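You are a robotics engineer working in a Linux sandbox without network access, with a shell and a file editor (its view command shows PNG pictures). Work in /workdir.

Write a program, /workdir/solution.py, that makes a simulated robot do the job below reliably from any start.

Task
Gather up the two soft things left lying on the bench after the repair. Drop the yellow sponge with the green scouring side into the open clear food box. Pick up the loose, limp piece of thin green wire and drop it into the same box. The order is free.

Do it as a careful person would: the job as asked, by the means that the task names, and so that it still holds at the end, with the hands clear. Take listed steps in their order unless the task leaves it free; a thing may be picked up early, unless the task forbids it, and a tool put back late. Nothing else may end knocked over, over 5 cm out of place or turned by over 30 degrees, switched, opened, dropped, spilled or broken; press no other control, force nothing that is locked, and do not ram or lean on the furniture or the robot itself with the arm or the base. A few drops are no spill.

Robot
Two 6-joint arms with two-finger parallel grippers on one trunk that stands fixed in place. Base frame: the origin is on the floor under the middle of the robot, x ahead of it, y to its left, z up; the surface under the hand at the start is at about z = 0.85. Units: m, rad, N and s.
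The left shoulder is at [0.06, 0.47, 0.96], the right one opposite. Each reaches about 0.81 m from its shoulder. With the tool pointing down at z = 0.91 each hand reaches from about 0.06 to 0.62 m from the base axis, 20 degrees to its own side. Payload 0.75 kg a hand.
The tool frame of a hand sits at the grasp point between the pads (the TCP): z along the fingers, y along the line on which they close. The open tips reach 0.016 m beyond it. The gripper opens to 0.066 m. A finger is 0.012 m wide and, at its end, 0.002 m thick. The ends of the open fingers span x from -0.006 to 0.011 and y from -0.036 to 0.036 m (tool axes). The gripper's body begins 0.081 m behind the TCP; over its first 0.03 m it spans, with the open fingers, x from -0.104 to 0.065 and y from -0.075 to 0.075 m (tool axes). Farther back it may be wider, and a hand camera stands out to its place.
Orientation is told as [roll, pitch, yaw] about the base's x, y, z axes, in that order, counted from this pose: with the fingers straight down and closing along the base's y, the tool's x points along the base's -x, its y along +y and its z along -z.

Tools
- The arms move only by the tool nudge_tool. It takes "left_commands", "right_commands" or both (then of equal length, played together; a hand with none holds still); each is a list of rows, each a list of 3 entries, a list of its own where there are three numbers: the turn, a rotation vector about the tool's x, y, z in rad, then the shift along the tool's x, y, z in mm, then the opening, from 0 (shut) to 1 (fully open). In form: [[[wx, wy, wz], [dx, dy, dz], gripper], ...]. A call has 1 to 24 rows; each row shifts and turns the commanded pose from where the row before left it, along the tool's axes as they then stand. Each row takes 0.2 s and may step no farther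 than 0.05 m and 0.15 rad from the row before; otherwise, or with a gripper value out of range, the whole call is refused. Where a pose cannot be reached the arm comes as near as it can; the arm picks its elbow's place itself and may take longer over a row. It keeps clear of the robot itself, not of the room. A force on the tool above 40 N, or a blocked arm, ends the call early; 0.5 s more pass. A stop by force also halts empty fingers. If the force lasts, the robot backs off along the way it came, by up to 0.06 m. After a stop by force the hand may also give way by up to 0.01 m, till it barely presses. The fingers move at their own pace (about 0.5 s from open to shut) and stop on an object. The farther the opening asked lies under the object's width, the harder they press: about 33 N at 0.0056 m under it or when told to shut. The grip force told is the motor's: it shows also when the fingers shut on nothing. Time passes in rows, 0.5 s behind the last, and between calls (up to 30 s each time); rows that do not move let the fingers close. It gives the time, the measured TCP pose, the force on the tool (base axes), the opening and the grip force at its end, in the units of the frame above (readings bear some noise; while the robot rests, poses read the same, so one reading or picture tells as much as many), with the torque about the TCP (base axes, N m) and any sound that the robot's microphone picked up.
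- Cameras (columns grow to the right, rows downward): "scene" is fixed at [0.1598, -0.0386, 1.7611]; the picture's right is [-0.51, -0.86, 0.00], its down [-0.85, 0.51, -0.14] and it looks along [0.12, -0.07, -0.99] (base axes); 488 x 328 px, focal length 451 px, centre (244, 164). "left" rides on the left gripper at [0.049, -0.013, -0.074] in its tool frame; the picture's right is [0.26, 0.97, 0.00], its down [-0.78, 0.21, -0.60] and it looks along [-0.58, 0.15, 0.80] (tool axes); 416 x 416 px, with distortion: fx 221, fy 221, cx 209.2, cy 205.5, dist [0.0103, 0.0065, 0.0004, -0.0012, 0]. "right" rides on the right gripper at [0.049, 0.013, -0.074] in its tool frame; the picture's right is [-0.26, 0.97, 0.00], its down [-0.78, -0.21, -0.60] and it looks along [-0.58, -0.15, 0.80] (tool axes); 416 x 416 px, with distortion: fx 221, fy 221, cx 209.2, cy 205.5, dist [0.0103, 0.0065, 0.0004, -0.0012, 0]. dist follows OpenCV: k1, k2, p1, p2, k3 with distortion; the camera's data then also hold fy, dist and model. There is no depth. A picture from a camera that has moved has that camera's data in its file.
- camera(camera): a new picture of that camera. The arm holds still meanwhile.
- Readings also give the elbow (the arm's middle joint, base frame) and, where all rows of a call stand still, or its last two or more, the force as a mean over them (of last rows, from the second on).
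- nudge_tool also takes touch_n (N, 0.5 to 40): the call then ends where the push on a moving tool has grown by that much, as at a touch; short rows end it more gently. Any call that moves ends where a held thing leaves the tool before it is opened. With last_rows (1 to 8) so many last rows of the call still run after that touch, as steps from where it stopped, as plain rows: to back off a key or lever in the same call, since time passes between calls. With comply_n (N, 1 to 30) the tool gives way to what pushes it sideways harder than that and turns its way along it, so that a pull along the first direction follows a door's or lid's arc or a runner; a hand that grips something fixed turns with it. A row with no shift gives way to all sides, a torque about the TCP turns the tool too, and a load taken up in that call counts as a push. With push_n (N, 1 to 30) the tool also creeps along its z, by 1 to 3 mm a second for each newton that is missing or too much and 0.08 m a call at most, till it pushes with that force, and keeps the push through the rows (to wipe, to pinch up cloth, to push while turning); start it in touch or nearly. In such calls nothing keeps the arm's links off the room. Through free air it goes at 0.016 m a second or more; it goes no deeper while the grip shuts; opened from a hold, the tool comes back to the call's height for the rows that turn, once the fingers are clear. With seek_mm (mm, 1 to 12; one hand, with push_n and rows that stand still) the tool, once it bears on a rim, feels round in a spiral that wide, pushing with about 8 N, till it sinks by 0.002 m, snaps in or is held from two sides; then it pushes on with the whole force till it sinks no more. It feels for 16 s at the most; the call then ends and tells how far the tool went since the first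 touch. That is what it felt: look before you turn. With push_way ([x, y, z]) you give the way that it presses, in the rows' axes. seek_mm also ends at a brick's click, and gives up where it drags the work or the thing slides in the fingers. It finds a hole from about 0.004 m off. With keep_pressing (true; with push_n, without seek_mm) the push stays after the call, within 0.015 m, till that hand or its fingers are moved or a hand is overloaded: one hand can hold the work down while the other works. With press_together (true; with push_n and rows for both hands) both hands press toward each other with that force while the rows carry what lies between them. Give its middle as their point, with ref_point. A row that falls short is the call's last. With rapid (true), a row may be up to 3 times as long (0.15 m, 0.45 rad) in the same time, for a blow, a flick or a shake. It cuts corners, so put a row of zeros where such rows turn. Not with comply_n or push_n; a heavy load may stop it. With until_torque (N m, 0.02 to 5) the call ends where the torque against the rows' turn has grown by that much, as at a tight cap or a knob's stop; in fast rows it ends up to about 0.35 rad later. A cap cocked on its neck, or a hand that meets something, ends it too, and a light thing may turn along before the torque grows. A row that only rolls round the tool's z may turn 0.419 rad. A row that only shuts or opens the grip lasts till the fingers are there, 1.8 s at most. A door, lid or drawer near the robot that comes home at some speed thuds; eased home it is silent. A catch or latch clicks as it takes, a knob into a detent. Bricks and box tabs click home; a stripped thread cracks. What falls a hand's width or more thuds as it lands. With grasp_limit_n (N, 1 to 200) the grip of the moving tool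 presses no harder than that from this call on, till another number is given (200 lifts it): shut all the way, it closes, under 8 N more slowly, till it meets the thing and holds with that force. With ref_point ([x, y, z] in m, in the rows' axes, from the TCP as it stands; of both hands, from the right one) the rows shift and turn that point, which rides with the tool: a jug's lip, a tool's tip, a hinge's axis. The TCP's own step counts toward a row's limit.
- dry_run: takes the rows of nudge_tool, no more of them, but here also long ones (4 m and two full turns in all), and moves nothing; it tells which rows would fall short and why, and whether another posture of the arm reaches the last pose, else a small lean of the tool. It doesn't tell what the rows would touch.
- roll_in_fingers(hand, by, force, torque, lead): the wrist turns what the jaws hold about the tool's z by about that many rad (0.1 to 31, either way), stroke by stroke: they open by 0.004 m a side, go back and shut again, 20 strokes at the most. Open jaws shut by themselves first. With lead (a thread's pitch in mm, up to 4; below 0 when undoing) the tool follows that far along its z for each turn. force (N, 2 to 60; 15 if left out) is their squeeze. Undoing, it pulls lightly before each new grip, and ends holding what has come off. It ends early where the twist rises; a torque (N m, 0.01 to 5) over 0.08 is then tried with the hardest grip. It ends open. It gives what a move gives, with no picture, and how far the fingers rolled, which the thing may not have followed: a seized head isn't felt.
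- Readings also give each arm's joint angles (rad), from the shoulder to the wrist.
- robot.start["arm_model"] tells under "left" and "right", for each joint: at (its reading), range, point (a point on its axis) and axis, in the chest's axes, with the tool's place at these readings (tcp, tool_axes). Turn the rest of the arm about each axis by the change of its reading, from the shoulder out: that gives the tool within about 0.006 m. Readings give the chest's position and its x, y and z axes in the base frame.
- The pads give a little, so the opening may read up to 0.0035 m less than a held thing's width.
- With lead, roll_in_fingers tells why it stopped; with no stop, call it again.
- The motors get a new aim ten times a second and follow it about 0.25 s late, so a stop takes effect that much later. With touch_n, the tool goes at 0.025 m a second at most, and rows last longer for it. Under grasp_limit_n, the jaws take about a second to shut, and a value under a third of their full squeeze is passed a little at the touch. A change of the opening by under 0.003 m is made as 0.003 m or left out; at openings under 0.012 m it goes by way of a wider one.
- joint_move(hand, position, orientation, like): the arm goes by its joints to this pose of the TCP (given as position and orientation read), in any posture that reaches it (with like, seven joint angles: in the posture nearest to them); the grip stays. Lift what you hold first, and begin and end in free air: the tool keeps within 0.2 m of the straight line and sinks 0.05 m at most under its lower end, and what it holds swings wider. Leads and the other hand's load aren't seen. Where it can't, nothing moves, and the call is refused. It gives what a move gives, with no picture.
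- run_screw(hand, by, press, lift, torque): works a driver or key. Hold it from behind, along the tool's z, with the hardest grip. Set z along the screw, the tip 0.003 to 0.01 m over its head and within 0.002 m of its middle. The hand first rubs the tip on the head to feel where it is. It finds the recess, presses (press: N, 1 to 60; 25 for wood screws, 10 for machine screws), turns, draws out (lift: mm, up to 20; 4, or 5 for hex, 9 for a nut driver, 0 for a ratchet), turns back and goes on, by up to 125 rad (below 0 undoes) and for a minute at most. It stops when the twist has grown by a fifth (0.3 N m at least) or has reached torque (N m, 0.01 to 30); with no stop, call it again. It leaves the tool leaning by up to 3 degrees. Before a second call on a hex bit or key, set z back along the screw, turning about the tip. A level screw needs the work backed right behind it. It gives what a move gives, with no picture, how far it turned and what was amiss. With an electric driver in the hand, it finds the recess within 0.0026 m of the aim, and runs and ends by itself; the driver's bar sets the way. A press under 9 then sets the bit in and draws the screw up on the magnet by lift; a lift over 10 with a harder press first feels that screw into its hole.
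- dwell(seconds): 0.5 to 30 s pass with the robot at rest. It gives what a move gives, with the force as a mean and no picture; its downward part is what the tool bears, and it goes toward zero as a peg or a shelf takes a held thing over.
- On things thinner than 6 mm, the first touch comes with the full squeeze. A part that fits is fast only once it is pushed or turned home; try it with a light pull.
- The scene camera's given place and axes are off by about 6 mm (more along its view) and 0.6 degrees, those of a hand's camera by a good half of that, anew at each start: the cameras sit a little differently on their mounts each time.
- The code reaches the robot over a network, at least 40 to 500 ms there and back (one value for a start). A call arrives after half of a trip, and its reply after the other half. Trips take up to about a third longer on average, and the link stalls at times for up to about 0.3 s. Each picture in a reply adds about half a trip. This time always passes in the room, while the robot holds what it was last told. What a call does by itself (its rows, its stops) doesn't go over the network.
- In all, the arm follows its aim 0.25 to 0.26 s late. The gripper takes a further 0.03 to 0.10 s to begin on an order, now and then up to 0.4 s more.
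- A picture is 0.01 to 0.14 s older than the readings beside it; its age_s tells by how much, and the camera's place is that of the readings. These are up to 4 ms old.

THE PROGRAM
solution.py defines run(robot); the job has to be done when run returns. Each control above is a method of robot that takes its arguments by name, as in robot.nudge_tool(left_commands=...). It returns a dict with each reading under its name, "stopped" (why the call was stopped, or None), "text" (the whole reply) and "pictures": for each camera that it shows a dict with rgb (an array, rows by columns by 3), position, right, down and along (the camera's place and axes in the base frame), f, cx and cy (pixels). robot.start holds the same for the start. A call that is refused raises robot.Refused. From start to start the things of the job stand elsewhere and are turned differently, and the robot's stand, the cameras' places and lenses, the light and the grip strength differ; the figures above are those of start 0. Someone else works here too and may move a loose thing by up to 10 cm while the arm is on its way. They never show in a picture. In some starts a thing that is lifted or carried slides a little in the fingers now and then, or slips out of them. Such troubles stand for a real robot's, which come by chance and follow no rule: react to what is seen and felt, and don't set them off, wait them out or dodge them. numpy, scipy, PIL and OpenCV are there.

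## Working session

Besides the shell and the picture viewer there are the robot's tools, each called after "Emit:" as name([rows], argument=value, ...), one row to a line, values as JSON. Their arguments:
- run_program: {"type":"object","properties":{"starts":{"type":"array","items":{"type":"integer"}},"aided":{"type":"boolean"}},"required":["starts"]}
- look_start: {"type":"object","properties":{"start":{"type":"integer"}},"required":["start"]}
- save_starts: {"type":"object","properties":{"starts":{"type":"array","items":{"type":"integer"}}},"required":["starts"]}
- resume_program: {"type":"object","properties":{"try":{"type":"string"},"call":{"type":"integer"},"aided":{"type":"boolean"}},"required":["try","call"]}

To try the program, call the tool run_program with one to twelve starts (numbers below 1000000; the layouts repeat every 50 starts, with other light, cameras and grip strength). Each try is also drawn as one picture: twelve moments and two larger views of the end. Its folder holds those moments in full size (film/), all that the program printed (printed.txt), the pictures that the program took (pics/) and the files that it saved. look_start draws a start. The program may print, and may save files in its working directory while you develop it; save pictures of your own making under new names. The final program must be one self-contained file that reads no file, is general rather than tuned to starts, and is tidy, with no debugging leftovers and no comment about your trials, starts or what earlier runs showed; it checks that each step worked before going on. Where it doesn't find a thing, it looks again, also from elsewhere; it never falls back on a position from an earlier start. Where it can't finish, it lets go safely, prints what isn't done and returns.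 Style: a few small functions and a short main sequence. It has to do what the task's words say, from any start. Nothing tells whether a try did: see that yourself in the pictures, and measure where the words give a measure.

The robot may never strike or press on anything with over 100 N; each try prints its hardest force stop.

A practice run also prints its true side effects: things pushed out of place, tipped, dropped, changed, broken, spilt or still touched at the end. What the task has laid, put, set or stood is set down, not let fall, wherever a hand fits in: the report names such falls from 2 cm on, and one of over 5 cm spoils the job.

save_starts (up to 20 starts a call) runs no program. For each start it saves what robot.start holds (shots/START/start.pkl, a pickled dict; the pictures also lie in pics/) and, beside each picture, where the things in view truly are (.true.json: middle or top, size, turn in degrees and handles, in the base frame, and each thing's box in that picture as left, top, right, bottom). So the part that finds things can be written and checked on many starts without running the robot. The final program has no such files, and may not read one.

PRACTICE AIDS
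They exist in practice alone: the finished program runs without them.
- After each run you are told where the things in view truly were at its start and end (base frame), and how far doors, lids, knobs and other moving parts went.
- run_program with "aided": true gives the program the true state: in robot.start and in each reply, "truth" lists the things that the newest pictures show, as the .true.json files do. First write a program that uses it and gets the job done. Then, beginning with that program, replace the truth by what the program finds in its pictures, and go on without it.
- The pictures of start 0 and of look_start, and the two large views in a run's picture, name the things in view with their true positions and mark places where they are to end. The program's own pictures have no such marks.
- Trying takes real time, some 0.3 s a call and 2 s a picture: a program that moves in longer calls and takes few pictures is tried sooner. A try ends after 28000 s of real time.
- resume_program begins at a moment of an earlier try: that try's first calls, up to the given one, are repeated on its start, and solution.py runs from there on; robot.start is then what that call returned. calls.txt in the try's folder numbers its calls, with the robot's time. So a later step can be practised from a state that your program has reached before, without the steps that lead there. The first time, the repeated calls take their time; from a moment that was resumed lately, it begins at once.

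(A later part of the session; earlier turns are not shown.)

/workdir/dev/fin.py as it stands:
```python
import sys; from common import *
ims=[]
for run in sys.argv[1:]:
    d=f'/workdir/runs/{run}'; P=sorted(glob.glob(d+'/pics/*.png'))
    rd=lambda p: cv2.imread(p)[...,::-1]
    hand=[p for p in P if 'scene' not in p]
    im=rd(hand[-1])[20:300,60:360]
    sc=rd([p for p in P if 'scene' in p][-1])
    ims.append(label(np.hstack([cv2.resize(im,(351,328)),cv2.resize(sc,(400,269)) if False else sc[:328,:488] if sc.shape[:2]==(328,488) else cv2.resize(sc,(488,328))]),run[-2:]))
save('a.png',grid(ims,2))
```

Emit:
run_program(starts=[45,46,47,48,49,1087,2092,3138,4166,5219])

```text
start 45: the program ran to its end; ended at 98 s after 70 calls; force stops 0; side effects: none; picture: runs/047_start45/film.png
truly, at the start (base frame, m): sponge middle [0.366, -0.238, 0.866]; food box middle [0.367, -0.017, 0.88], turned -173.0 degrees; green wire middle [0.513, -0.118, 0.851]
truly, at the end (base frame, m): sponge middle [0.368, -0.018, 0.872]; food box middle [0.367, -0.017, 0.88], turned -173.0 degrees; throttle slider middle [0.587, -0.492, 0.892], slid to -0.0 (shut 0.0, open 0.04); transmitter power switch middle [0.595, -0.538, 0.892], slid to 0.0 (shut 0.0, open 0.012); steering wheel middle [0.607, -0.6, 0.894], turned to 45.0 degrees (shut 0.0, open 90.0)
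truly, parts that move: steering wheel turns from 0 (shut) to 90 (open) degrees: 45 at the start, 45 to 45 on the way, 45 at the end; front left wheel turns from 0 (shut) to 360 (open) degrees: -0 at the start, -0 to -0 on the way, -0 at the end; suspension arm turns from 0 (shut) to 7 (open) degrees: -0 at the start, -0 to -0 on the way, -0 at the end; servo lead turns from 0 (shut) to 50 (open) degrees: -0 at the start, -0 to -0 on the way, -0 at the end; servo lead turns from 0 (shut) to 50 (open) degrees: -0 at the start, -0 to -0 on the way, -0 at the end; servo lead turns from 0 (shut) to 50 (open) degrees: 0 at the start, 0 to 0 on the way, 0 at the end; suspension arm turns from 0 (shut) to 7 (open) degrees: -0 at the start, -0 to -0 on the way, -0 at the end; steering knuckle turns from 0 (shut) to 16 (open) degrees: 0 at the start, 0 to 0 on the way, 0 at the end

start 46: the program ran to its end; ended at 103 s after 75 calls; force stops 0; side effects: none; picture: runs/047_start46/film.png
truly, at the start (base frame, m): sponge middle [0.472, -0.326, 0.866]; food box middle [0.435, -0.056, 0.88], turned -155.0 degrees; green wire middle [0.563, -0.168, 0.851]
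truly, at the end (base frame, m): sponge middle [0.44, -0.053, 0.872]; food box middle [0.435, -0.056, 0.88], turned -155.0 degrees
truly, parts that move: front left wheel turns from 0 (shut) to 360 (open) degrees: -0 at the start, -0 to -0 on the way, -0 at the end; suspension arm turns from 0 (shut) to 7 (open) degrees: -0 at the start, -0 to -0 on the way, -0 at the end; servo lead turns from 0 (shut) to 50 (open) degrees: -0 at the start, -0 to -0 on the way, -0 at the end; servo lead turns from 0 (shut) to 50 (open) degrees: 0 at the start, 0 to 0 on the way, 0 at the end; steering knuckle turns from 0 (shut) to 16 (open) degrees: 0 at the start, 0 to 0 on the way, 0 at the end; front right wheel turns from 0 (shut) to 360 (open) degrees: 0 at the start, 0 to 0 on the way, 0 at the end; servo lead turns from 0 (shut) to 50 (open) degrees: -0 at the start, -0 to -0 on the way, -0 at the end; suspension arm turns from 0 (shut) to 7 (open) degrees: -0 at the start, -0 to -0 on the way, -0 at the end

start 47: the program ran to its end; ended at 98 s after 71 calls; force stops 0; side effects: none; picture: runs/047_start47/film.png
truly, at the start (base frame, m): sponge middle [0.439, -0.24, 0.866]; food box middle [0.395, -0.022, 0.88], turned 84.0 degrees; green wire middle [0.513, -0.168, 0.851]; front left wheel middle [0.687, -0.102, 0.88], turned to -0.0 degrees (shut 0.0, open 360.0)
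truly, at the end (base frame, m): sponge middle [0.395, -0.019, 0.872]; food box middle [0.395, -0.022, 0.88], turned 84.0 degrees; throttle slider middle [0.587, -0.542, 0.892], slid to -0.0 (shut 0.0, open 0.04); transmitter power switch middle [0.595, -0.588, 0.892], slid to 0.0 (shut 0.0, open 0.012); steering wheel middle [0.607, -0.65, 0.894], turned to 45.0 degrees (shut 0.0, open 90.0)
truly, parts that move: front left wheel turns from 0 (shut) to 360 (open) degrees: -0 at the start, -0 to -0 on the way, -0 at the end; transmitter power switch slides from 0 (shut) to 12 (open) mm: 0 at the start, 0 to 0 on the way, 0 at the end; steering wheel turns from 0 (shut) to 90 (open) degrees: 45 at the start, 45 to 45 on the way, 45 at the end; suspension arm turns from 0 (shut) to 7 (open) degrees: -0 at the start, -0 to -0 on the way, -0 at the end; servo lead turns from 0 (shut) to 50 (open) degrees: -0 at the start, -0 to -0 on the way, -0 at the end; servo lead turns from 0 (shut) to 50 (open) degrees: 0 at the start, 0 to 0 on the way, 0 at the end; suspension arm turns from 0 (shut) to 7 (open) degrees: -0 at the start, -0 to -0 on the way, -0 at the end; steering knuckle turns from 0 (shut) to 16 (open) degrees: 0 at the start, 0 to 0 on the way, 0 at the end

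start 48: the program ran to its end; ended at 103 s after 70 calls; force stops 0; side effects: none; picture: runs/047_start48/film.png
truly, at the start (base frame, m): sponge middle [0.425, -0.308, 0.866]; food box middle [0.29, 0.06, 0.88], turned -76.0 degrees; green wire middle [0.463, -0.168, 0.851]; front left wheel middle [0.637, -0.102, 0.88], turned to -0.0 degrees (shut 0.0, open 360.0); suspension arm middle [0.664, -0.079, 0.874], turned to -0.0 degrees (shut 0.0, open 7.0)
truly, at the end (base frame, m): sponge middle [0.29, 0.064, 0.872]; food box middle [0.29, 0.06, 0.88], turned -76.0 degrees; throttle slider middle [0.537, -0.542, 0.892], slid to -0.0 (shut 0.0, open 0.04); transmitter power switch middle [0.545, -0.588, 0.892], slid to 0.0 (shut 0.0, open 0.012); steering wheel middle [0.557, -0.65, 0.894], turned to 45.0 degrees (shut 0.0, open 90.0); radio transmitter middle [0.596, -0.6, 0.893], turned -90.0 degrees
truly, parts that move: front left wheel turns from 0 (shut) to 360 (open) degrees: -0 at the start, -0 to -0 on the way, -0 at the end; suspension arm turns from 0 (shut) to 7 (open) degrees: -0 at the start, -0 to -0 on the way, -0 at the end; suspension arm turns from 0 (shut) to 7 (open) degrees: -0 at the start, -0 to -0 on the way, -0 at the end; suspension arm turns from 0 (shut) to 7 (open) degrees: -0 at the start, -0 to -0 on the way, -0 at the end; pickup wheel turns from 0 (shut) to 360 (open) degrees: -0 at the start, -0 to -0 on the way, -0 at the end; steering knuckle turns from 0 (shut) to 16 (open) degrees: 0 at the start, 0 to 0 on the way, 0 at the end; front right wheel turns from 0 (shut) to 360 (open) degrees: 0 at the start, 0 to 0 on the way, 0 at the end; motor fan turns from 0 (shut) to 360 (open) degrees: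 -0 at the start, -0 to -0 on the way, -0 at the end

start 49: the program ran to its end; ended at 244 s after 170 calls; force stops 0; side effects: none; picture: runs/047_start49/film.png
truly, at the start (base frame, m): sponge middle [0.489, -0.246, 0.866]; food box middle [0.424, 0.043, 0.88], turned -11.0 degrees; green wire middle [0.563, -0.118, 0.851]
truly, at the end (base frame, m): sponge middle [0.412, 0.064, 0.873]; food box middle [0.415, 0.065, 0.88], turned -8.0 degrees; green wire middle [0.443, 0.064, 0.856]
truly, parts that move: front left wheel turns from 0 (shut) to 360 (open) degrees: -0 at the start, -0 to -0 on the way, -0 at the end; servo lead turns from 0 (shut) to 50 (open) degrees: -0 at the start, -0 to -0 on the way, -0 at the end; suspension arm turns from 0 (shut) to 7 (open) degrees: -0 at the start, -0 to -0 on the way, -0 at the end; steering knuckle turns from 0 (shut) to 16 (open) degrees: 0 at the start, 0 to 0 on the way, 0 at the end; motor fan turns from 0 (shut) to 360 (open) degrees: -0 at the start, -0 to -0 on the way, -0 at the end; front right wheel turns from 0 (shut) to 360 (open) degrees: 0 at the start, 0 to 0 on the way, 0 at the end; rear left wheel turns from 0 (shut) to 360 (open) degrees: -0 at the start, -0 to -0 on the way, -0 at the end; throttle slider slides from 0 (shut) to 40 (open) mm: -0 at the start, -0 to -0 on the way, -0 at the end

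start 1087: the program ran to its end; ended at 180 s after 136 calls; force stops 0; side effects: none; picture: runs/047_start1087/film.png
truly, at the start (base frame, m): sponge middle [0.448, -0.379, 0.866]; food box middle [0.439, -0.118, 0.88], turned 111.0 degrees; green wire middle [0.563, -0.218, 0.851]
truly, at the end (base frame, m): sponge middle [0.406, -0.059, 0.872]; food box middle [0.407, -0.06, 0.88], turned 111.0 degrees; throttle slider middle [0.637, -0.592, 0.892], slid to -0.0 (shut 0.0, open 0.04)
truly, parts that move: front left wheel turns from 0 (shut) to 360 (open) degrees: -0 at the start, -0 to -0 on the way, -0 at the end; suspension arm turns from 0 (shut) to 7 (open) degrees: -0 at the start, -0 to -0 on the way, -0 at the end; servo lead turns from 0 (shut) to 50 (open) degrees: -0 at the start, -0 to -0 on the way, 0 at the end; suspension arm turns from 0 (shut) to 7 (open) degrees: -0 at the start, -0 to -0 on the way, -0 at the end; steering knuckle turns from 0 (shut) to 16 (open) degrees: 0 at the start, 0 to 0 on the way, 0 at the end; front right wheel turns from 0 (shut) to 360 (open) degrees: 0 at the start, 0 to 0 on the way, 0 at the end; battery strap turns from 180 (shut) to 0 (open) degrees: -0 at the start, -0 to -0 on the way, -0 at the end; battery lead turns from 0 (shut) to 30 (open) degrees: -0 at the start, -0 to -0 on the way, -0 at the end

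start 2092: the program ran to its end; ended at 242 s after 192 calls; force stops 0; side effects: none; picture: runs/047_start2092/film.png
truly, at the start (base frame, m): sponge middle [0.284, -0.285, 0.866]; food box middle [0.302, 0.12, 0.88], turned 149.0 degrees; green wire middle [0.463, -0.118, 0.851]; front left wheel middle [0.637, -0.052, 0.88], turned to -0.0 degrees (shut 0.0, open 360.0); suspension arm middle [0.664, -0.029, 0.874], turned to -0.0 degrees (shut 0.0, open 7.0); servo lead middle [0.685, -0.105, 0.888], turned to 0.0 degrees (shut 0.0, open 50.0)
truly, at the end (base frame, m): sponge middle [0.306, 0.119, 0.872]; food box middle [0.302, 0.12, 0.88], turned 149.0 degrees; green wire middle [0.3, 0.116, 0.855]; throttle slider middle [0.537, -0.492, 0.892], slid to -0.0 (shut 0.0, open 0.04); transmitter power switch middle [0.545, -0.538, 0.892], slid to 0.0 (shut 0.0, open 0.012); steering wheel middle [0.557, -0.6, 0.894], turned to 45.0 degrees (shut 0.0, open 90.0); radio transmitter middle [0.596, -0.55, 0.893], turned -90.0 degrees; marker cone middle [0.555, -0.705, 0.871], turned -90.0 degrees
truly, parts that move: front left wheel turns from 0 (shut) to 360 (open) degrees: -0 at the start, -0 to -0 on the way, -0 at the end; suspension arm turns from 0 (shut) to 7 (open) degrees: -0 at the start, -0 to -0 on the way, -0 at the end; servo lead turns from 0 (shut) to 50 (open) degrees: 0 at the start, 0 to 0 on the way, -0 at the end; servo lead turns from 0 (shut) to 50 (open) degrees: -0 at the start, -0 to -0 on the way, -0 at the end; servo lead turns from 0 (shut) to 50 (open) degrees: 0 at the start, 0 to 0 on the way, 0 at the end; suspension arm turns from 0 (shut) to 7 (open) degrees: -0 at the start, -0 to -0 on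 the way, -0 at the end; suspension arm turns from 0 (shut) to 7 (open) degrees: -0 at the start, -0 to -0 on the way, -0 at the end; motor fan turns from 0 (shut) to 360 (open) degrees: -0 at the start, -0 to -0 on the way, -0 at the end
Starting over: the fingers missed the wire

start 3138: the program ran to its end; ended at 755 s after 472 calls; force stops 0; side effects: none; picture: runs/047_start3138/film.png
truly, at the start (base frame, m): sponge middle [0.47, -0.256, 0.866]; food box middle [0.362, 0.129, 0.88], turned 22.0 degrees; green wire middle [0.513, -0.118, 0.851]; throttle slider middle [0.587, -0.492, 0.892], slid to -0.0 (shut 0.0, open 0.04); transmitter power switch middle [0.595, -0.538, 0.892], slid to 0.0 (shut 0.0, open 0.012); steering wheel middle [0.607, -0.6, 0.894], turned to 45.0 degrees (shut 0.0, open 90.0); radio transmitter middle [0.646, -0.55, 0.893], turned -90.0 degrees
truly, at the end (base frame, m): sponge middle [0.362, 0.13, 0.872]; food box middle [0.362, 0.131, 0.88], turned 21.0 degrees; throttle slider middle [0.587, -0.492, 0.892], slid to -0.0 (shut 0.0, open 0.04); transmitter power switch middle [0.595, -0.538, 0.892], slid to 0.0 (shut 0.0, open 0.012); steering wheel middle [0.607, -0.6, 0.894], turned to 45.0 degrees (shut 0.0, open 90.0)
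truly, parts that move: throttle slider slides from 0 (shut) to 40 (open) mm: -0 at the start, -0 to -0 on the way, -0 at the end; transmitter power switch slides from 0 (shut) to 12 (open) mm: 0 at the start, 0 to 0 on the way, 0 at the end; steering wheel turns from 0 (shut) to 90 (open) degrees: 45 at the start, 45 to 45 on the way, 45 at the end; steering knuckle turns from 0 (shut) to 16 (open) degrees: 0 at the start, 0 to 0 on the way, 0 at the end; front right wheel turns from 0 (shut) to 360 (open) degrees: 0 at the start, 0 to 0 on the way, 0 at the end; battery strap turns from 180 (shut) to 0 (open) degrees: -0 at the start, -0 to -0 on the way, -0 at the end; battery lead turns from 0 (shut) to 30 (open) degrees: -0 at the start, -0 to -0 on the way, -0 at the end; suspension arm turns from 0 (shut) to 7 (open) degrees: -0 at the start, -0 to -0 on the way, -0 at the end
Starting over: the box is not to be seen
Starting over: the box is not to be seen
Starting over: the box is not to be seen
Starting over: the box is not to be seen
Starting over: the box is not to be seen
Starting over: the box is not to be seen
Starting over: the box is not to be seen
Starting over: the box is not to be seen
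Starting over: the box is not to be seen
Starting over: the box is not to be seen
Starting over: the box is not to be seen
Starting over: the box is not to be seen
Starting over: the box is not to be seen
Starting over: the box is not to be seen
Starting over: the box is not to be seen
Starting over: the box is not to be seen
Starting over: the box is not to be seen
Starting over: the box is not to be seen
Starting over: the box is not to be seen
Starting over: the box is not to be seen

start 4166: the program ran to its end; ended at 107 s after 74 calls; force stops 0; side effects: none; picture: runs/047_start4166/film.png
truly, at the start (base frame, m): sponge middle [0.562, -0.335, 0.866]; food box middle [0.518, 0.024, 0.88], turned -172.0 degrees; green wire middle [0.563, -0.218, 0.851]; throttle slider middle [0.637, -0.592, 0.892], slid to -0.0 (shut 0.0, open 0.04); transmitter power switch middle [0.645, -0.638, 0.892], slid to 0.0 (shut 0.0, open 0.012)
truly, at the end (base frame, m): sponge middle [0.528, 0.025, 0.872]; food box middle [0.518, 0.024, 0.88], turned -172.0 degrees
truly, parts that move: throttle slider slides from 0 (shut) to 40 (open) mm: -0 at the start, -0 to -0 on the way, -0 at the end; transmitter power switch slides from 0 (shut) to 12 (open) mm: 0 at the start, 0 to 0 on the way, 0 at the end; front left wheel turns from 0 (shut) to 360 (open) degrees: -0 at the start, -0 to -0 on the way, -0 at the end; pickup wheel turns from 0 (shut) to 360 (open) degrees: -0 at the start, -0 to -0 on the way, -0 at the end; steering knuckle turns from 0 (shut) to 16 (open) degrees: 0 at the start, 0 to 0 on the way, 0 at the end; front right wheel turns from 0 (shut) to 360 (open) degrees: 0 at the start, 0 to 0 on the way, 0 at the end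; pickup wheel turns from 0 (shut) to 360 (open) degrees: -0 at the start, -0 to -0 on the way, -0 at the end; suspension arm turns from 0 (shut) to 7 (open) degrees: -0 at the start, -0 to -0 on the way, -0 at the end

start 5219: the program ran to its end; ended at 166 s after 128 calls; force stops 0; side effects: none; picture: runs/047_start5219/film.png
truly, at the start (base frame, m): sponge middle [0.43, -0.369, 0.866]; food box middle [0.432, 0.081, 0.88], turned -24.0 degrees; green wire middle [0.513, -0.168, 0.851]
truly, at the end (base frame, m): sponge middle [0.432, 0.08, 0.872]; food box middle [0.432, 0.081, 0.88], turned -24.0 degrees; green wire middle [0.404, 0.088, 0.855]; throttle slider middle [0.587, -0.542, 0.892], slid to -0.0 (shut 0.0, open 0.04); transmitter power switch middle [0.595, -0.588, 0.892], slid to 0.0 (shut 0.0, open 0.012); steering wheel middle [0.607, -0.65, 0.894], turned to 45.0 degrees (shut 0.0, open 90.0)
truly, parts that move: steering wheel turns from 0 (shut) to 90 (open) degrees: 45 at the start, 45 to 45 on the way, 45 at the end; front left wheel turns from 0 (shut) to 360 (open) degrees: -0 at the start, -0 to -0 on the way, -0 at the end; steering knuckle turns from 0 (shut) to 16 (open) degrees: 0 at the start, 0 to 0 on the way, 0 at the end; servo lead turns from 0 (shut) to 50 (open) degrees: -0 at the start, -0 to -0 on the way, -0 at the end; servo lead turns from 0 (shut) to 50 (open) degrees: 0 at the start, 0 to 0 on the way, 0 at the end; suspension arm turns from 0 (shut) to 7 (open) degrees: -0 at the start, -0 to -0 on the way, -0 at the end; steering knuckle turns from 0 (shut) to 16 (open) degrees: 0 at the start, 0 to 0 on the way, 0 at the end; motor fan turns from 0 (shut) to 360 (open) degrees: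 -0 at the start, -0 to -0 on the way, -0 at the end
```

```bash
cd /workdir/dev; for s in 45 46 47 48 49 1087 2092 3138 4166 5219; do echo "== $s: $(cat ../runs/047_start$s/printed.txt | tr '\n' '|')"; done; sed -i 's/run\[-2:\]))$/run.split("start")[1]))/' fin.py; python3 fin.py 047_start45 047_start46 047_start47 047_start48 047_start49 047_start1087 047_start2092 047_start3138 047_start4166 047_start5219
```

```text
== 45: 
== 46: 
== 47: 
== 48: 
== 49: 
== 1087: 
== 2092: Starting over: the fingers missed the wire|
== 3138: Starting over: the box is not to be seen|Starting over: the box is not to be seen|Starting over: the box is not to be seen|Starting over: the box is not to be seen|Starting over: the box is not to be seen|Starting over: the box is not to be seen|Starting over: the box is not to be seen|Starting over: the box is not to be seen|Starting over: the box is not to be seen|Starting over: the box is not to be seen|Starting over: the box is not to be seen|Starting over: the box is not to be seen|Starting over: the box is not to be seen|Starting over: the box is not to be seen|Starting over: the box is not to be seen|Starting over: the box is not to be seen|Starting over: the box is not to be seen|Starting over: the box is not to be seen|Starting over: the box is not to be seen|Starting over: the box is not to be seen|
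== 4166: 
== 5219: 
```

View /workdir/view/a.png

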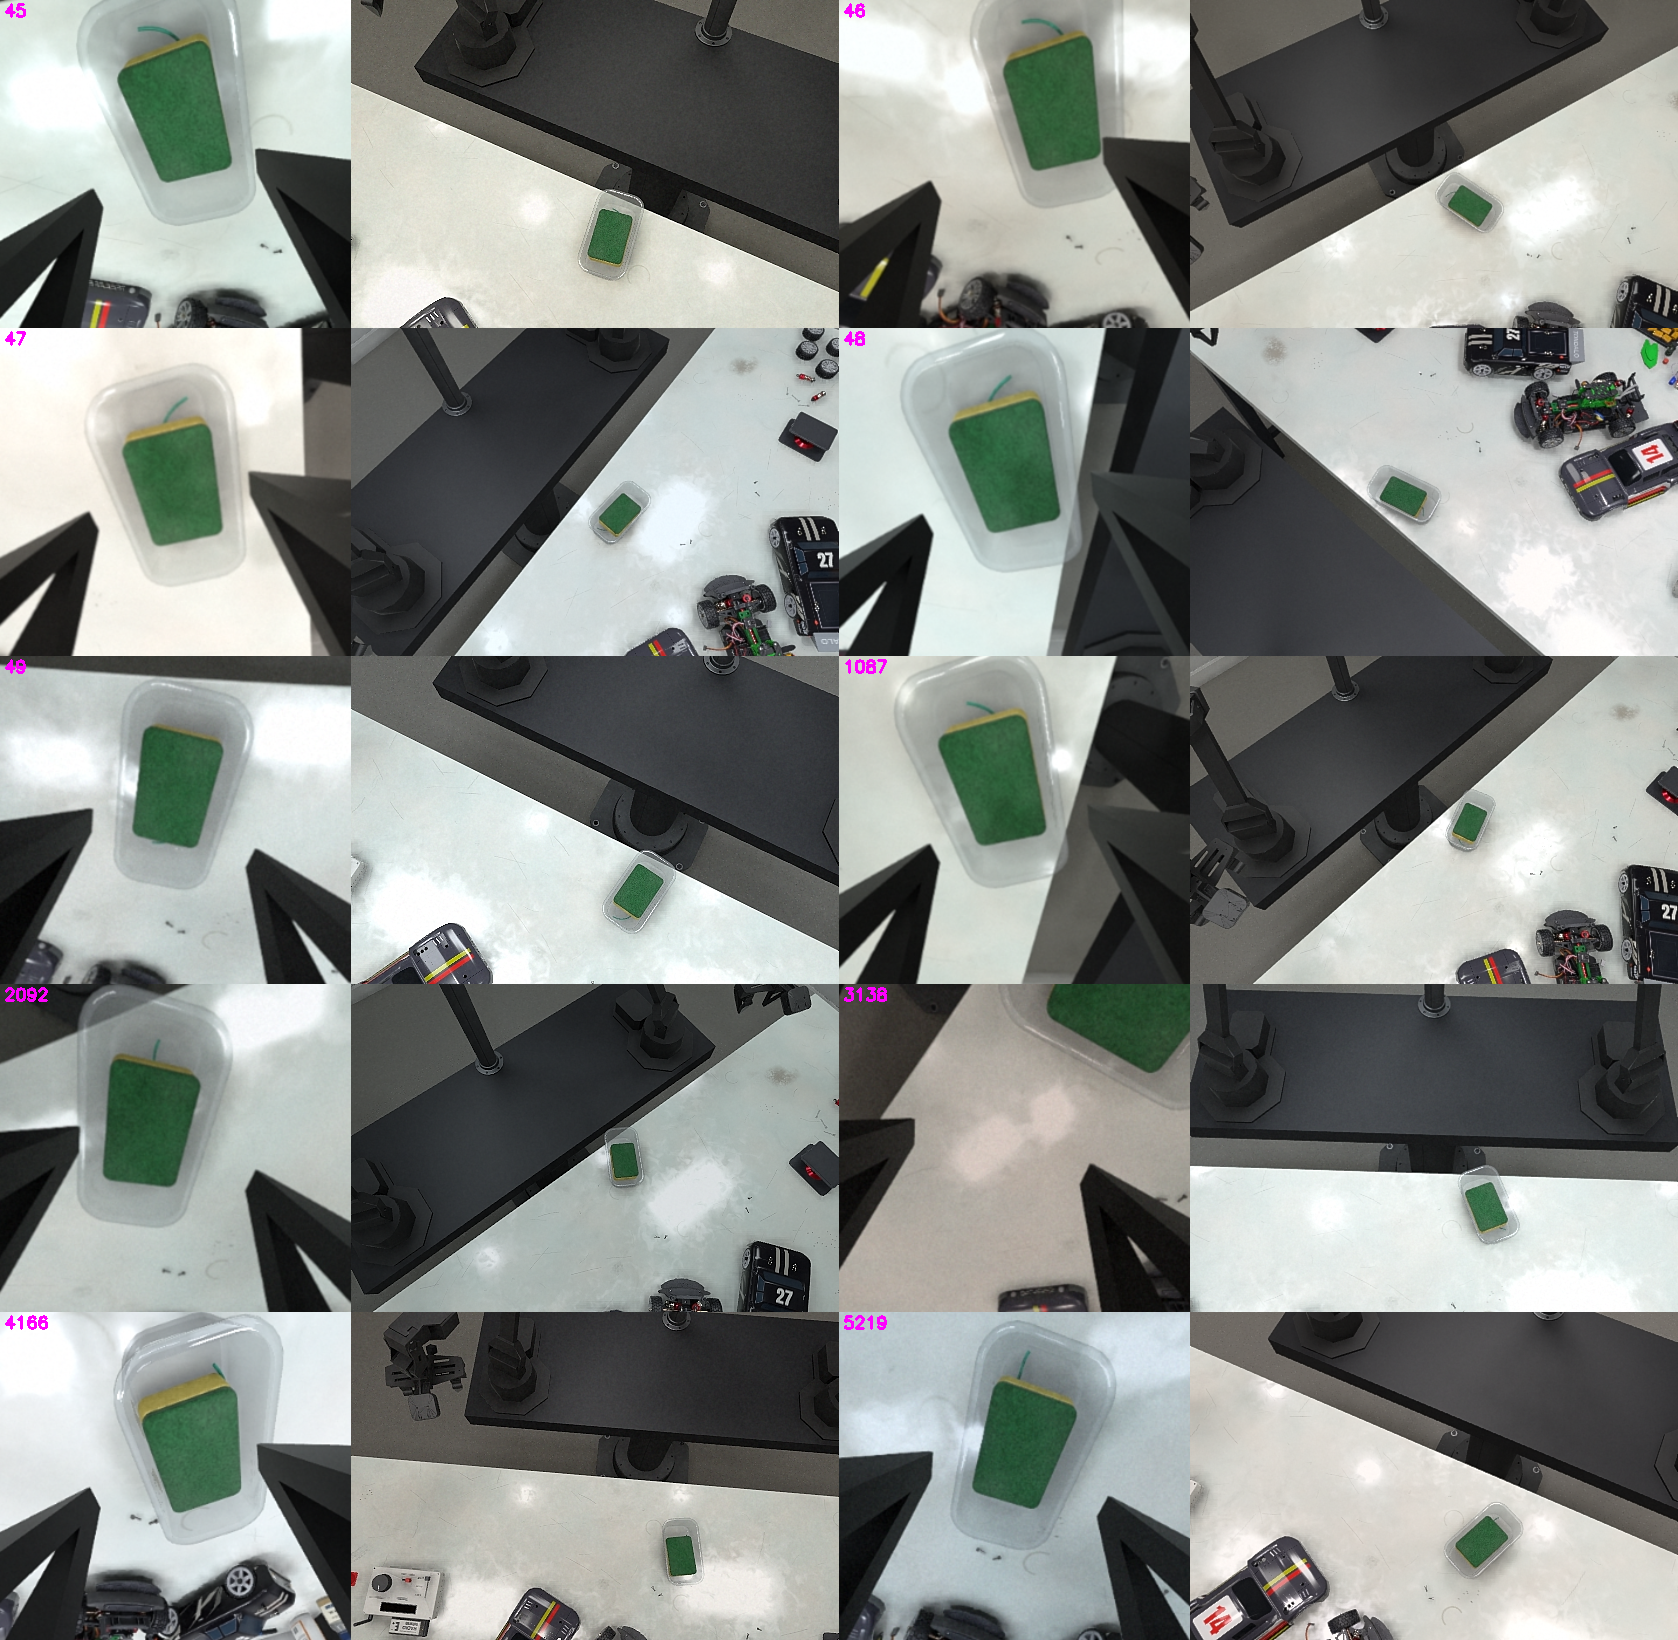

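```bash
cd /workdir; md5sum solution.py; wc -l solution.py; cat solution.py | sed -n 1,420p
```

```text
4e55f436e73c8013791ee96965cf709c  solution.py
947 solution.py
"""Gathers the green wire and the sponge from the bench into the clear food box.

The scene camera tells roughly where things are; the camera of the working hand
guides the last centimetres. After each drop the box is inspected from above, and
whatever is not in it yet is looked for and fetched again.
"""
from collections import namedtuple
from contextlib import suppress

import cv2
import numpy as np
from scipy.optimize import least_squares
from scipy.signal import fftconvolve
from scipy.spatial.transform import Rotation

# top: middle of the upper face; tilt: how far the hand is really turned off its
# readings there; score: how well the outline matched.
Solid = namedtuple("Solid", "top yaw size tilt score")
# The openings that hold a thing and that let it go.
Grip = namedtuple("Grip", "shut release")

UP = np.array([0.0, 0.0, 1.0])
LEVEL = Rotation.identity()
DOWN = Rotation.from_euler("y", np.pi)

# The bench and the things on it
BENCH = 0.85
WORK_AREA = np.array([[0.18, -0.64], [0.72, 0.36]])
BOX_SIZE = np.array([0.162, 0.090, 0.060])
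BOX_CORNER, BOX_TAPER, BOX_FLANGE = 0.026, 0.009, 0.010
SPONGE_SIZES = np.array([[0.094, 0.064, 0.032], [0.094, 0.032, 0.064], [0.064, 0.032, 0.094]])
SPONGE_CORNER = 0.0085
WIRE_LENGTH = 0.115

# The gripper
OPEN = 0.066
FINGER_TIP = np.array([0.002, 0.0, 0.016])
TIP_CORNERS = np.array([[0.008, -0.033, 0.016], [0.008, 0.033, 0.016]])
WIRE_GRIP, FLAT_GRIP, SIDE_GRIP = Grip(0, 0.016), Grip(0.042, OPEN), Grip(0.016, 0.044)
LEAST_GRIP = 0.55                       # below this force the fingers are empty
GENTLE_SQUEEZE, FULL_SQUEEZE = 7, 200   # a hard squeeze makes the wire stick to the pads
RELEASE_HEIGHT = 0.019                  # room for the sponge to sink out of the open fingers

# The arms
HAND_LENGTH = 0.2                       # wrist to TCP
ARM_LENGTH = 0.578                      # shoulder to wrist, with the elbow still a little bent
PICK_RANGE = 0.64
CANT = 0.105                            # of the hand as it straddles the sponge
MOST_LEAN, MOST_SLOPE = 0.62, 0.3       # of the hand, and of the sponge, over the box
TRAVEL_HEIGHT = BENCH + 0.145
SEARCH_SPOTS = [(0.45, 0.4), (0.48, 0.17), (0.38, 0.0)]

ATTEMPTS, PATIENCE = 24, 8              # in all; at one thing before turning to the other


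# ---------------------------------------------------------------- geometry

def norm(vectors):
    return np.linalg.norm(vectors, axis=-1)


def wrap(angle, period=2 * np.pi):
    return (angle + period / 2) % period - period / 2


def turn(yaw):
    return Rotation.from_rotvec(yaw * UP)


def local(solid, points):
    """Points in the solid's own axes, counted from the middle of its top."""
    return turn(-solid.yaw).apply(points - solid.top)


def outside(points, size, corner):
    """Signed distance of points from a centred, rounded rectangle."""
    beyond = np.abs(points[..., :2]) - size[:2] / 2 + corner
    return norm(np.maximum(beyond, 0)) + np.minimum(beyond.max(-1), 0) - corner


def outline(size, corner, spacing=0.004):
    """Points along a centred, rounded rectangle, and their outward normals."""
    angles = np.linspace(0, 2 * np.pi, 40, endpoint=False) + np.pi / 40
    normals = np.c_[np.cos(angles), np.sin(angles), 0 * angles]
    ring = np.sign(normals) * (size / 2 - corner) + corner * normals
    ring = np.vstack([ring, ring[:1]])
    way = np.r_[0, np.cumsum(norm(np.diff(ring, axis=0)))]
    stops = np.arange(0, way[-1], spacing)
    points = np.array([np.interp(stops, way, column) for column in ring.T]).T
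    normals = np.cross(np.roll(points, -1, 0) - np.roll(points, 1, 0), UP)
    return points, normals / norm(normals)[:, None]


def direction(points):
    """Yaw of the line that fits the points best."""
    axis = np.linalg.svd(points[:, :2] - points[:, :2].mean(0), full_matrices=False)[2][0]
    return np.arctan2(axis[1], axis[0])


def middle_of(points):
    return (points.min(0) + points.max(0)) / 2


def area_round(point, reach):
    return point[:2] + [[-reach], [reach]]


def lies_in(area, point):
    return np.all(point[:2] > area[0]) and np.all(point[:2] < area[1])


# ---------------------------------------------------------------- seeing

class View:
    """A picture, balanced so that the bench is white, with its camera's geometry.

    A hand camera's view has the TCP as its pivot: its true axes are turned about
    that point by a tilt that the readings do not show.
    """

    def __init__(self, picture, pivot=None):
        rgb = np.asarray(picture["rgb"], np.float32)
        grey = rgb.mean(-1)
        self.rgb = rgb / np.median(rgb[grey >= 0.7 * np.percentile(grey, 92)], axis=0).clip(1)
        self.grey = self.rgb.mean(-1)
        self.origin = np.array(picture["position"], float)
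        self.axes = np.array([picture["right"], picture["down"], picture["along"]], float)
        self.focal = picture["f"]
        self.matrix = np.array([[self.focal, 0, picture["cx"] - 0.5],
                                [0, picture.get("fy", self.focal), picture["cy"] - 0.5], [0, 0, 1]])
        self.distortion = np.array(picture.get("dist", np.zeros(5)), float)
        self.on_hand = pivot is not None
        self.pivot = pivot if self.on_hand else self.origin

    def eye(self, tilt):
        return self.pivot + tilt.apply(self.origin - self.pivot)

    def pixels(self, points, tilt=LEVEL):
        seen = (points.reshape(-1, 3) - self.eye(tilt)) @ tilt.apply(self.axes).T
        flat = (seen[:, :2] / seen[:, 2:].clip(1e-6)).clip(-3, 3)
        square = (flat ** 2).sum(1, keepdims=True)
        k1, k2, p1, p2, k3 = self.distortion
        flat = (flat * (1 + k1 * square + k2 * square ** 2 + k3 * square ** 3
                        + 2 * flat @ [[p2], [p1]]) + square * [p2, p1])
        return (flat @ self.matrix[:2, :2] + self.matrix[:2, 2]).reshape(*points.shape[:-1], 2)

    def rays(self, pixels):
        flat = cv2.undistortPoints(np.array(pixels, float).reshape(-1, 1, 2), self.matrix, self.distortion)
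        return np.c_[flat[:, 0], np.ones(len(flat))] @ self.axes

    def on_plane(self, pixels, height, tilt=LEVEL):
        rays, eye = tilt.apply(self.rays(pixels)), self.eye(tilt)
        return eye + rays * (height - eye[2]) / np.minimum(rays[:, 2:], -1e-3)

    def sample(self, image, points, tilt=LEVEL):
        """The image's values at a 2-D array of points; 0 outside the picture."""
        return cv2.remap(image, self.pixels(points, tilt).astype(np.float32), None, cv2.INTER_LINEAR)

    def pixel_size(self, point):
        return norm(point - self.origin) / self.focal


def square(width):
    return np.ones((int(width), int(width)), np.uint8)


def fit_solid(view, pixels, guess, corner, taper=0.0, inset=0.0, height_slack=0.012):
    """Fits an upright solid, narrower by `taper` at its foot, to pixels `inset` within its silhouette.

    Returns it and each pixel's error, in pixels.
    """
    rays, pixel = view.rays(pixels), view.pixel_size(guess.top)
    depths = np.linspace(0, 1, 9)[:, None, None]
    slack = np.array([height_slack, 0.05, 0.05] if view.on_hand else [0.003, 1e-4, 1e-4])

    def solid_at(x):
        return guess._replace(top=x[:3], yaw=x[5], tilt=Rotation.from_rotvec([x[3], x[4], 0]))

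    def misfit(solid):
        eye = local(solid, view.eye(solid.tilt))
        ways = (turn(-solid.yaw) * solid.tilt).apply(rays)
        cuts = eye - ways * (depths * solid.size[2] + eye[2]) / ways[:, 2:]
        return (outside(cuts, solid.size, corner) + taper * depths[..., 0]).min(0) / pixel + inset

    def residuals(x):
        errors = misfit(solid_at(x))
        damped = errors / (1 + errors ** 2) ** 0.3
        return np.r_[damped * np.sqrt(80 / len(errors)), (x[2:5] - [BENCH + guess.size[2], 0, 0]) / slack]

    start = np.r_[guess.top, guess.tilt.as_rotvec()[:2], guess.yaw]
    solid = solid_at(least_squares(residuals, start, x_scale=[1, 1, 1, 10, 10, 10], max_nfev=30).x)
    return solid, np.abs(misfit(solid))


def sponge_mask(view):
    """Broad patches of the sponge's green or yellow."""
    red, green, blue = cv2.split(cv2.GaussianBlur(view.rgb, (0, 0), 0.7))
    coloured = (green - np.minimum(red, blue) > 0.13 * (green + 0.2)) & (green > 0.72 * red) & (green > blue)
    closed = cv2.morphologyEx(coloured.astype(np.uint8), cv2.MORPH_CLOSE, square(3))
    return cv2.morphologyEx(closed, cv2.MORPH_OPEN, square(11 if view.on_hand else 5))


def find_sponge(view):
    """The sponge, on whichever face it lies, or None."""
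    mask = sponge_mask(view)
    black = ((view.grey < 0.33) & (cv2.dilate(mask, square(5)) == 0)).astype(np.uint8)
    hidden = cv2.dilate(black, square(9), borderValue=1)
    found = []
    for contour in cv2.findContours(mask, cv2.RETR_EXTERNAL, cv2.CHAIN_APPROX_NONE)[0]:
        pixels = contour[:, 0]
        patch = view.on_plane(pixels, BENCH + SPONGE_SIZES[0, 2])
        middle, sides, angle = cv2.minAreaRect(patch[:, :2].astype(np.float32))
        edge = pixels[hidden[pixels[:, 1], pixels[:, 0]] == 0]
        inner = view.rgb[cv2.erode(cv2.drawContours(0 * mask, [contour], 0, 1, cv2.FILLED), square(3)) > 0]
        green = inner[:, 1] > 1.15 * inner[:, 0]
        plain = green.mean() > 0.3 or inner[~green, 1].std() < 0.2 * inner[~green, 1].mean()
        if not (lies_in(WORK_AREA, np.array(middle)) and min(sides) > 0.024 and 0.05 < max(sides) < 0.25
                and plain and len(edge) > 0.35 * len(pixels)):
            continue
        edge = edge[::1 + len(edge) // 150]
        for size, trust in zip(SPONGE_SIZES, (1, 0.85, 0.7)):
            for yaw in np.radians(angle) + np.array([0, np.pi / 2]):
                guess = Solid(np.r_[middle, BENCH + size[2]], yaw, size, LEVEL, 0)
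                sponge, errors = fit_solid(view, edge, guess, SPONGE_CORNER, inset=0.6)
                oddness = np.hypot((sponge.top[2] - guess.top[2]) / 0.06, sponge.tilt.magnitude() / 0.4)
                match = np.exp(-errors ** 2 / 4).mean() / (1 + oddness ** 2)
                found.append(sponge._replace(score=trust * match * (1 if green.any() else 0.8)))
    best = max(found, key=lambda sponge: sponge.score, default=None)
    return best if best and best.score > 0.4 else None


def without_glints(view):
    opened = cv2.morphologyEx(view.grey, cv2.MORPH_OPEN, square(3))
    return cv2.GaussianBlur(opened, (0, 0), 0.9 if view.on_hand else 0.6)


def box_guesses(view, area, count=6, cell=0.003):
    """Likely places of the box: where all quarters of its rim are darker inside than outside."""
    half = 33
    xs, ys = (np.arange(low - half * cell, high + half * cell, cell) for low, high in area.T)
    grid = np.stack(np.meshgrid(xs, ys, [BENCH + BOX_SIZE[2]], indexing="ij"), -1)[:, :, 0]
    grey = view.sample(without_glints(view), grid)
    slope = np.array(np.gradient(cv2.GaussianBlur(grey, (0, 0), 0.8)))
    slope *= cv2.erode((grey > 0.55).astype(np.uint8), square(3))
    slope -= [cv2.GaussianBlur(part, (0, 0), 3) for part in slope]
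    slope /= np.hypot(*slope) + 0.015
    points, normals = outline(BOX_SIZE, BOX_CORNER, cell)
    quarters = 2 * (points[:, 0] > 0) + (points[:, 1] > 0)
    yaws, scores = np.arange(0, np.pi, np.pi / 36), []
    for yaw in yaws:
        stencils = np.zeros((4, 2, 2 * half + 1, 2 * half + 1), np.float32)
        rows, columns = (half - np.round(turn(yaw).apply(points)[:, :2] / cell).astype(int)).T
        stencils[quarters, :, rows, columns] = turn(yaw).apply(normals)[:, :2]
        scores.append(np.sqrt(fftconvolve(slope[None], stencils, "valid", axes=(2, 3)).sum(1).clip(0)).sum(0))
    best, yaws = np.max(scores, 0), yaws[np.argmax(scores, 0)]
    peaks = np.argwhere(best == cv2.dilate(best, square(7)))
    peaks = sorted(map(tuple, peaks), key=lambda peak: -best[peak])[:count]
    return [Solid(grid[half:, half:][peak], yaws[peak], BOX_SIZE, LEVEL, 0) for peak in peaks]


def box_silhouette(view, box):
    """The box's silhouette as points in the plane of its rim, and their outward normals."""
    rim, normals = outline(BOX_SIZE, BOX_CORNER)
    eye = local(box, view.eye(box.tilt))
    foot = rim - BOX_TAPER * normals - BOX_SIZE[2] * UP
    foot = eye + (foot - eye) * eye[2] / (eye[2] + BOX_SIZE[2])
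    points = np.where(((foot - rim) * normals).sum(1, keepdims=True) > 0, foot, rim)
    return turn(box.yaw).apply(points) + box.top, turn(box.yaw).apply(normals)


def refine_box(view, box):
    """Draws the box's silhouette onto the steps in brightness near it, and scores the match.

    The clear plastic darkens the white bench and lightens the dark floor beyond its edge.
    """
    smooth = without_glints(view)
    clean = sponge_mask(view) == 0
    polarity = sum(sign * cv2.erode((clean & ground).astype(np.float32), square(5), borderValue=0)
                   for sign, ground in ((1, smooth > 0.5), (-1, (smooth > 0.2) & (smooth < 0.6))))

    def steps_at(offsets):
        points, normals = box_silhouette(view, box)
        across = points[:, None] + offsets[:, None] * normals[:, None]
        reach = np.maximum(1.5 * view.pixel_size(points), 0.0015)[:, None, None] * normals[:, None]
        far_in, inner, outer, far_out = (view.sample(smooth, across + k * reach, box.tilt) for k in (-3, -1, 1, 3))
        sign = view.sample(polarity, across, box.tilt)
        shading = (sign * (far_out - outer)).clip(0) + (sign * (inner - far_in)).clip(0)
        return across, sign * (outer - inner) - shading / 2

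    for span in (0.012, 0.008, 0.005, 0.003, 0.003):
        offsets = np.arange(-span, span, 0.0005)
        across, steps = steps_at(offsets)
        steps = (np.roll(steps, 1, 0) + steps + np.roll(steps, -1, 0)) / 3 * (steps != 0)
        edge = across[np.arange(len(across)), np.argmax(steps * np.exp(-(offsets / span) ** 2), axis=1)]
        edge = edge[steps.max(1) > 0.015]
        if len(edge) < 15:
            return box._replace(score=0)
        box = fit_solid(view, view.pixels(edge, box.tilt), box, BOX_CORNER, BOX_TAPER, height_slack=0.002)[0]
    return box._replace(score=np.clip(steps_at(np.zeros(1))[1] / 0.05, -1, 1).mean())


def find_box(view, area=WORK_AREA):
    box = max((refine_box(view, guess) for guess in box_guesses(view, area)), key=lambda box: box.score)
    return box if box.score > 0.47 else None


def wire_strands(view):
    """Pixels of each thin green line on a bright ground, the most telling first."""
    scale = 3 if view.on_hand else 1
    rgb = cv2.GaussianBlur(view.rgb, (0, 0), 0.7) if view.on_hand else view.rgb
    ground = cv2.morphologyEx(rgb, cv2.MORPH_CLOSE, square(5 * scale))
    ridge = 1 - rgb[..., 0] / ground[..., 0].clip(0.01)
    tint = cv2.GaussianBlur(rgb[..., 1] - rgb[..., 0], (0, 0), 0.7)
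    tint -= cv2.blur(cv2.morphologyEx(cv2.blur(tint, (3, 3)), cv2.MORPH_OPEN, square(15)), (5, 5)).clip(-0.05)
    line = (ridge > 0.12) & (tint > 0.013 * scale) & (ground.min(-1) > 0.45)
    line &= cv2.dilate(sponge_mask(view), square(5)) == 0
    clutter = (view.rgb.max(-1) < 0.42) | (rgb[..., 0] - rgb[..., 1] > 0.15)
    count, labels = cv2.connectedComponents(cv2.dilate(line.astype(np.uint8), square(7)))
    strands = []
    for label in np.flatnonzero(np.bincount(labels[line], minlength=count) >= 10):
        strand, border = line & (labels == label), ~line & (labels == label)
        if clutter[border].mean() < 0.12 and np.median(tint[strand]) > 0.02 * scale:
            strands.append(strand)
    strands.sort(key=lambda strand: -(ridge * (tint - 0.02 * scale))[strand].sum())
    return [np.argwhere(strand)[:, ::-1] for strand in strands]


def find_wire(view, area=WORK_AREA):
    """Points along the wire on the bench, or None."""
    for pixels in wire_strands(view):
        points = view.on_plane(pixels, BENCH)
        span = norm(np.ptp(points, axis=0))
        if lies_in(area, middle_of(points)) and 0.35 * WIRE_LENGTH < span < 1.6 * WIRE_LENGTH:
            return points[np.unique(np.round(points / 0.002), axis=0, return_index=True)[1]]
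    return None


def sponge_corners(sponge):
    corners = np.mgrid[-0.5:1, -0.5:1, -1:1].reshape(3, -1).T * sponge.size
    return turn(sponge.yaw).apply(corners) + sponge.top


def beyond_rim(box, points):
    return outside(local(box, points), BOX_SIZE, BOX_CORNER)


def sponge_is_in(view, box):
    sponge = find_sponge(view)
    if sponge is None:
        return False
    middle = view.pivot + (box.tilt * sponge.tilt.inv()).apply(sponge_corners(sponge).mean(0) - view.pivot)
    return beyond_rim(box, middle) < -0.018 and middle[2] < box.top[2] - 0.008


def wire_is_in(view, box):
    for pixels in wire_strands(view):
        on_floor = beyond_rim(box, view.on_plane(pixels, box.top[2] - BOX_SIZE[2] + 0.004, box.tilt))
        at_rim = beyond_rim(box, view.on_plane(pixels, box.top[2], box.tilt))
        if np.median(on_floor) < -0.011 and np.minimum(on_floor, at_rim).max() < 0:
            return True
    return False


def finger_corner(view, corner, other):
    """The pixel of the open fingertip's corner that should be at `corner`, or None if it is unclear."""
    corner, other = view.pixels(np.array([corner, other]))
    column, row = np.round(corner).astype(int) - 34
    inward = (other - corner) / norm(other - corner)
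    window = cv2.resize(view.rgb[row:row + 68, column:column + 68], None, fx=4, fy=4)
    dark = window.mean(-1) < (np.percentile(window, 3) + np.percentile(window, 80)) / 2
    labels = cv2.connectedComponents((dark & (window[..., 1] - window[..., 0] < 0.06)).astype(np.uint8))[1]
    outer = 0 if inward[0] > 0 else -1
    finger = labels == 1 + np.argmax(np.bincount(labels[:, outer], minlength=2)[1:])
    if finger.mean() < 0.03 or finger[0].any() or finger[:, -1 - outer].any():
        return None
    pixels = (np.argwhere(finger)[:, ::-1] + 0.5) / 4 - 0.5 + [column, row]
    return pixels[np.argmax(pixels @ (inward - [0, 1.2]))]


def eye_from_corners(view, corners, pixels):
    """Where the camera has to be to show the two corners at these pixels."""
    across = [np.eye(3) - np.outer(ray, ray) / (ray @ ray) for ray in view.rays(pixels)]
    eye = np.linalg.solve(sum(across), sum(a @ corner for a, corner in zip(across, corners)))
    fits = norm(across[0] @ (eye - corners[0])) < 0.001 and norm(eye - view.origin) < 0.018
    return eye if fits else view.origin


# ---------------------------------------------------------------- moving

class Setback(Exception):
    """A step did not work; the attempt has to be made anew."""


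def rotation_of(pose):
    return Rotation.from_euler("zxy", pose[3:]) * DOWN


def rotation_of_camera(picture):
    return Rotation.from_matrix(np.transpose([picture["right"], picture["down"], picture["along"]]))


def pitch_of(pose):
    """How far the tool leans about the line on which the fingers close."""
    return Rotation.from_euler("zxy", pose[3:]).as_euler("xyz")[1]


def tcp_of(pose):
    return pose[:3] + rotation_of(pose).apply(HAND_LENGTH * UP)


class Arm:
    """One arm. A pose is the wrist's position, the tool's yaw, and its lean about x and y."""

    def __init__(self, robot, side):
        self.robot, self.side = robot, side
        self.outward = 1 if side == "left" else -1
        self.shoulder = np.array([0.06, 0.47 * self.outward, 0.96])
        self.read(robot.start)
        self.aim, self.opening = self.pose, OPEN
        self.partner = self.pick_pose = self.pick_grip = None
```

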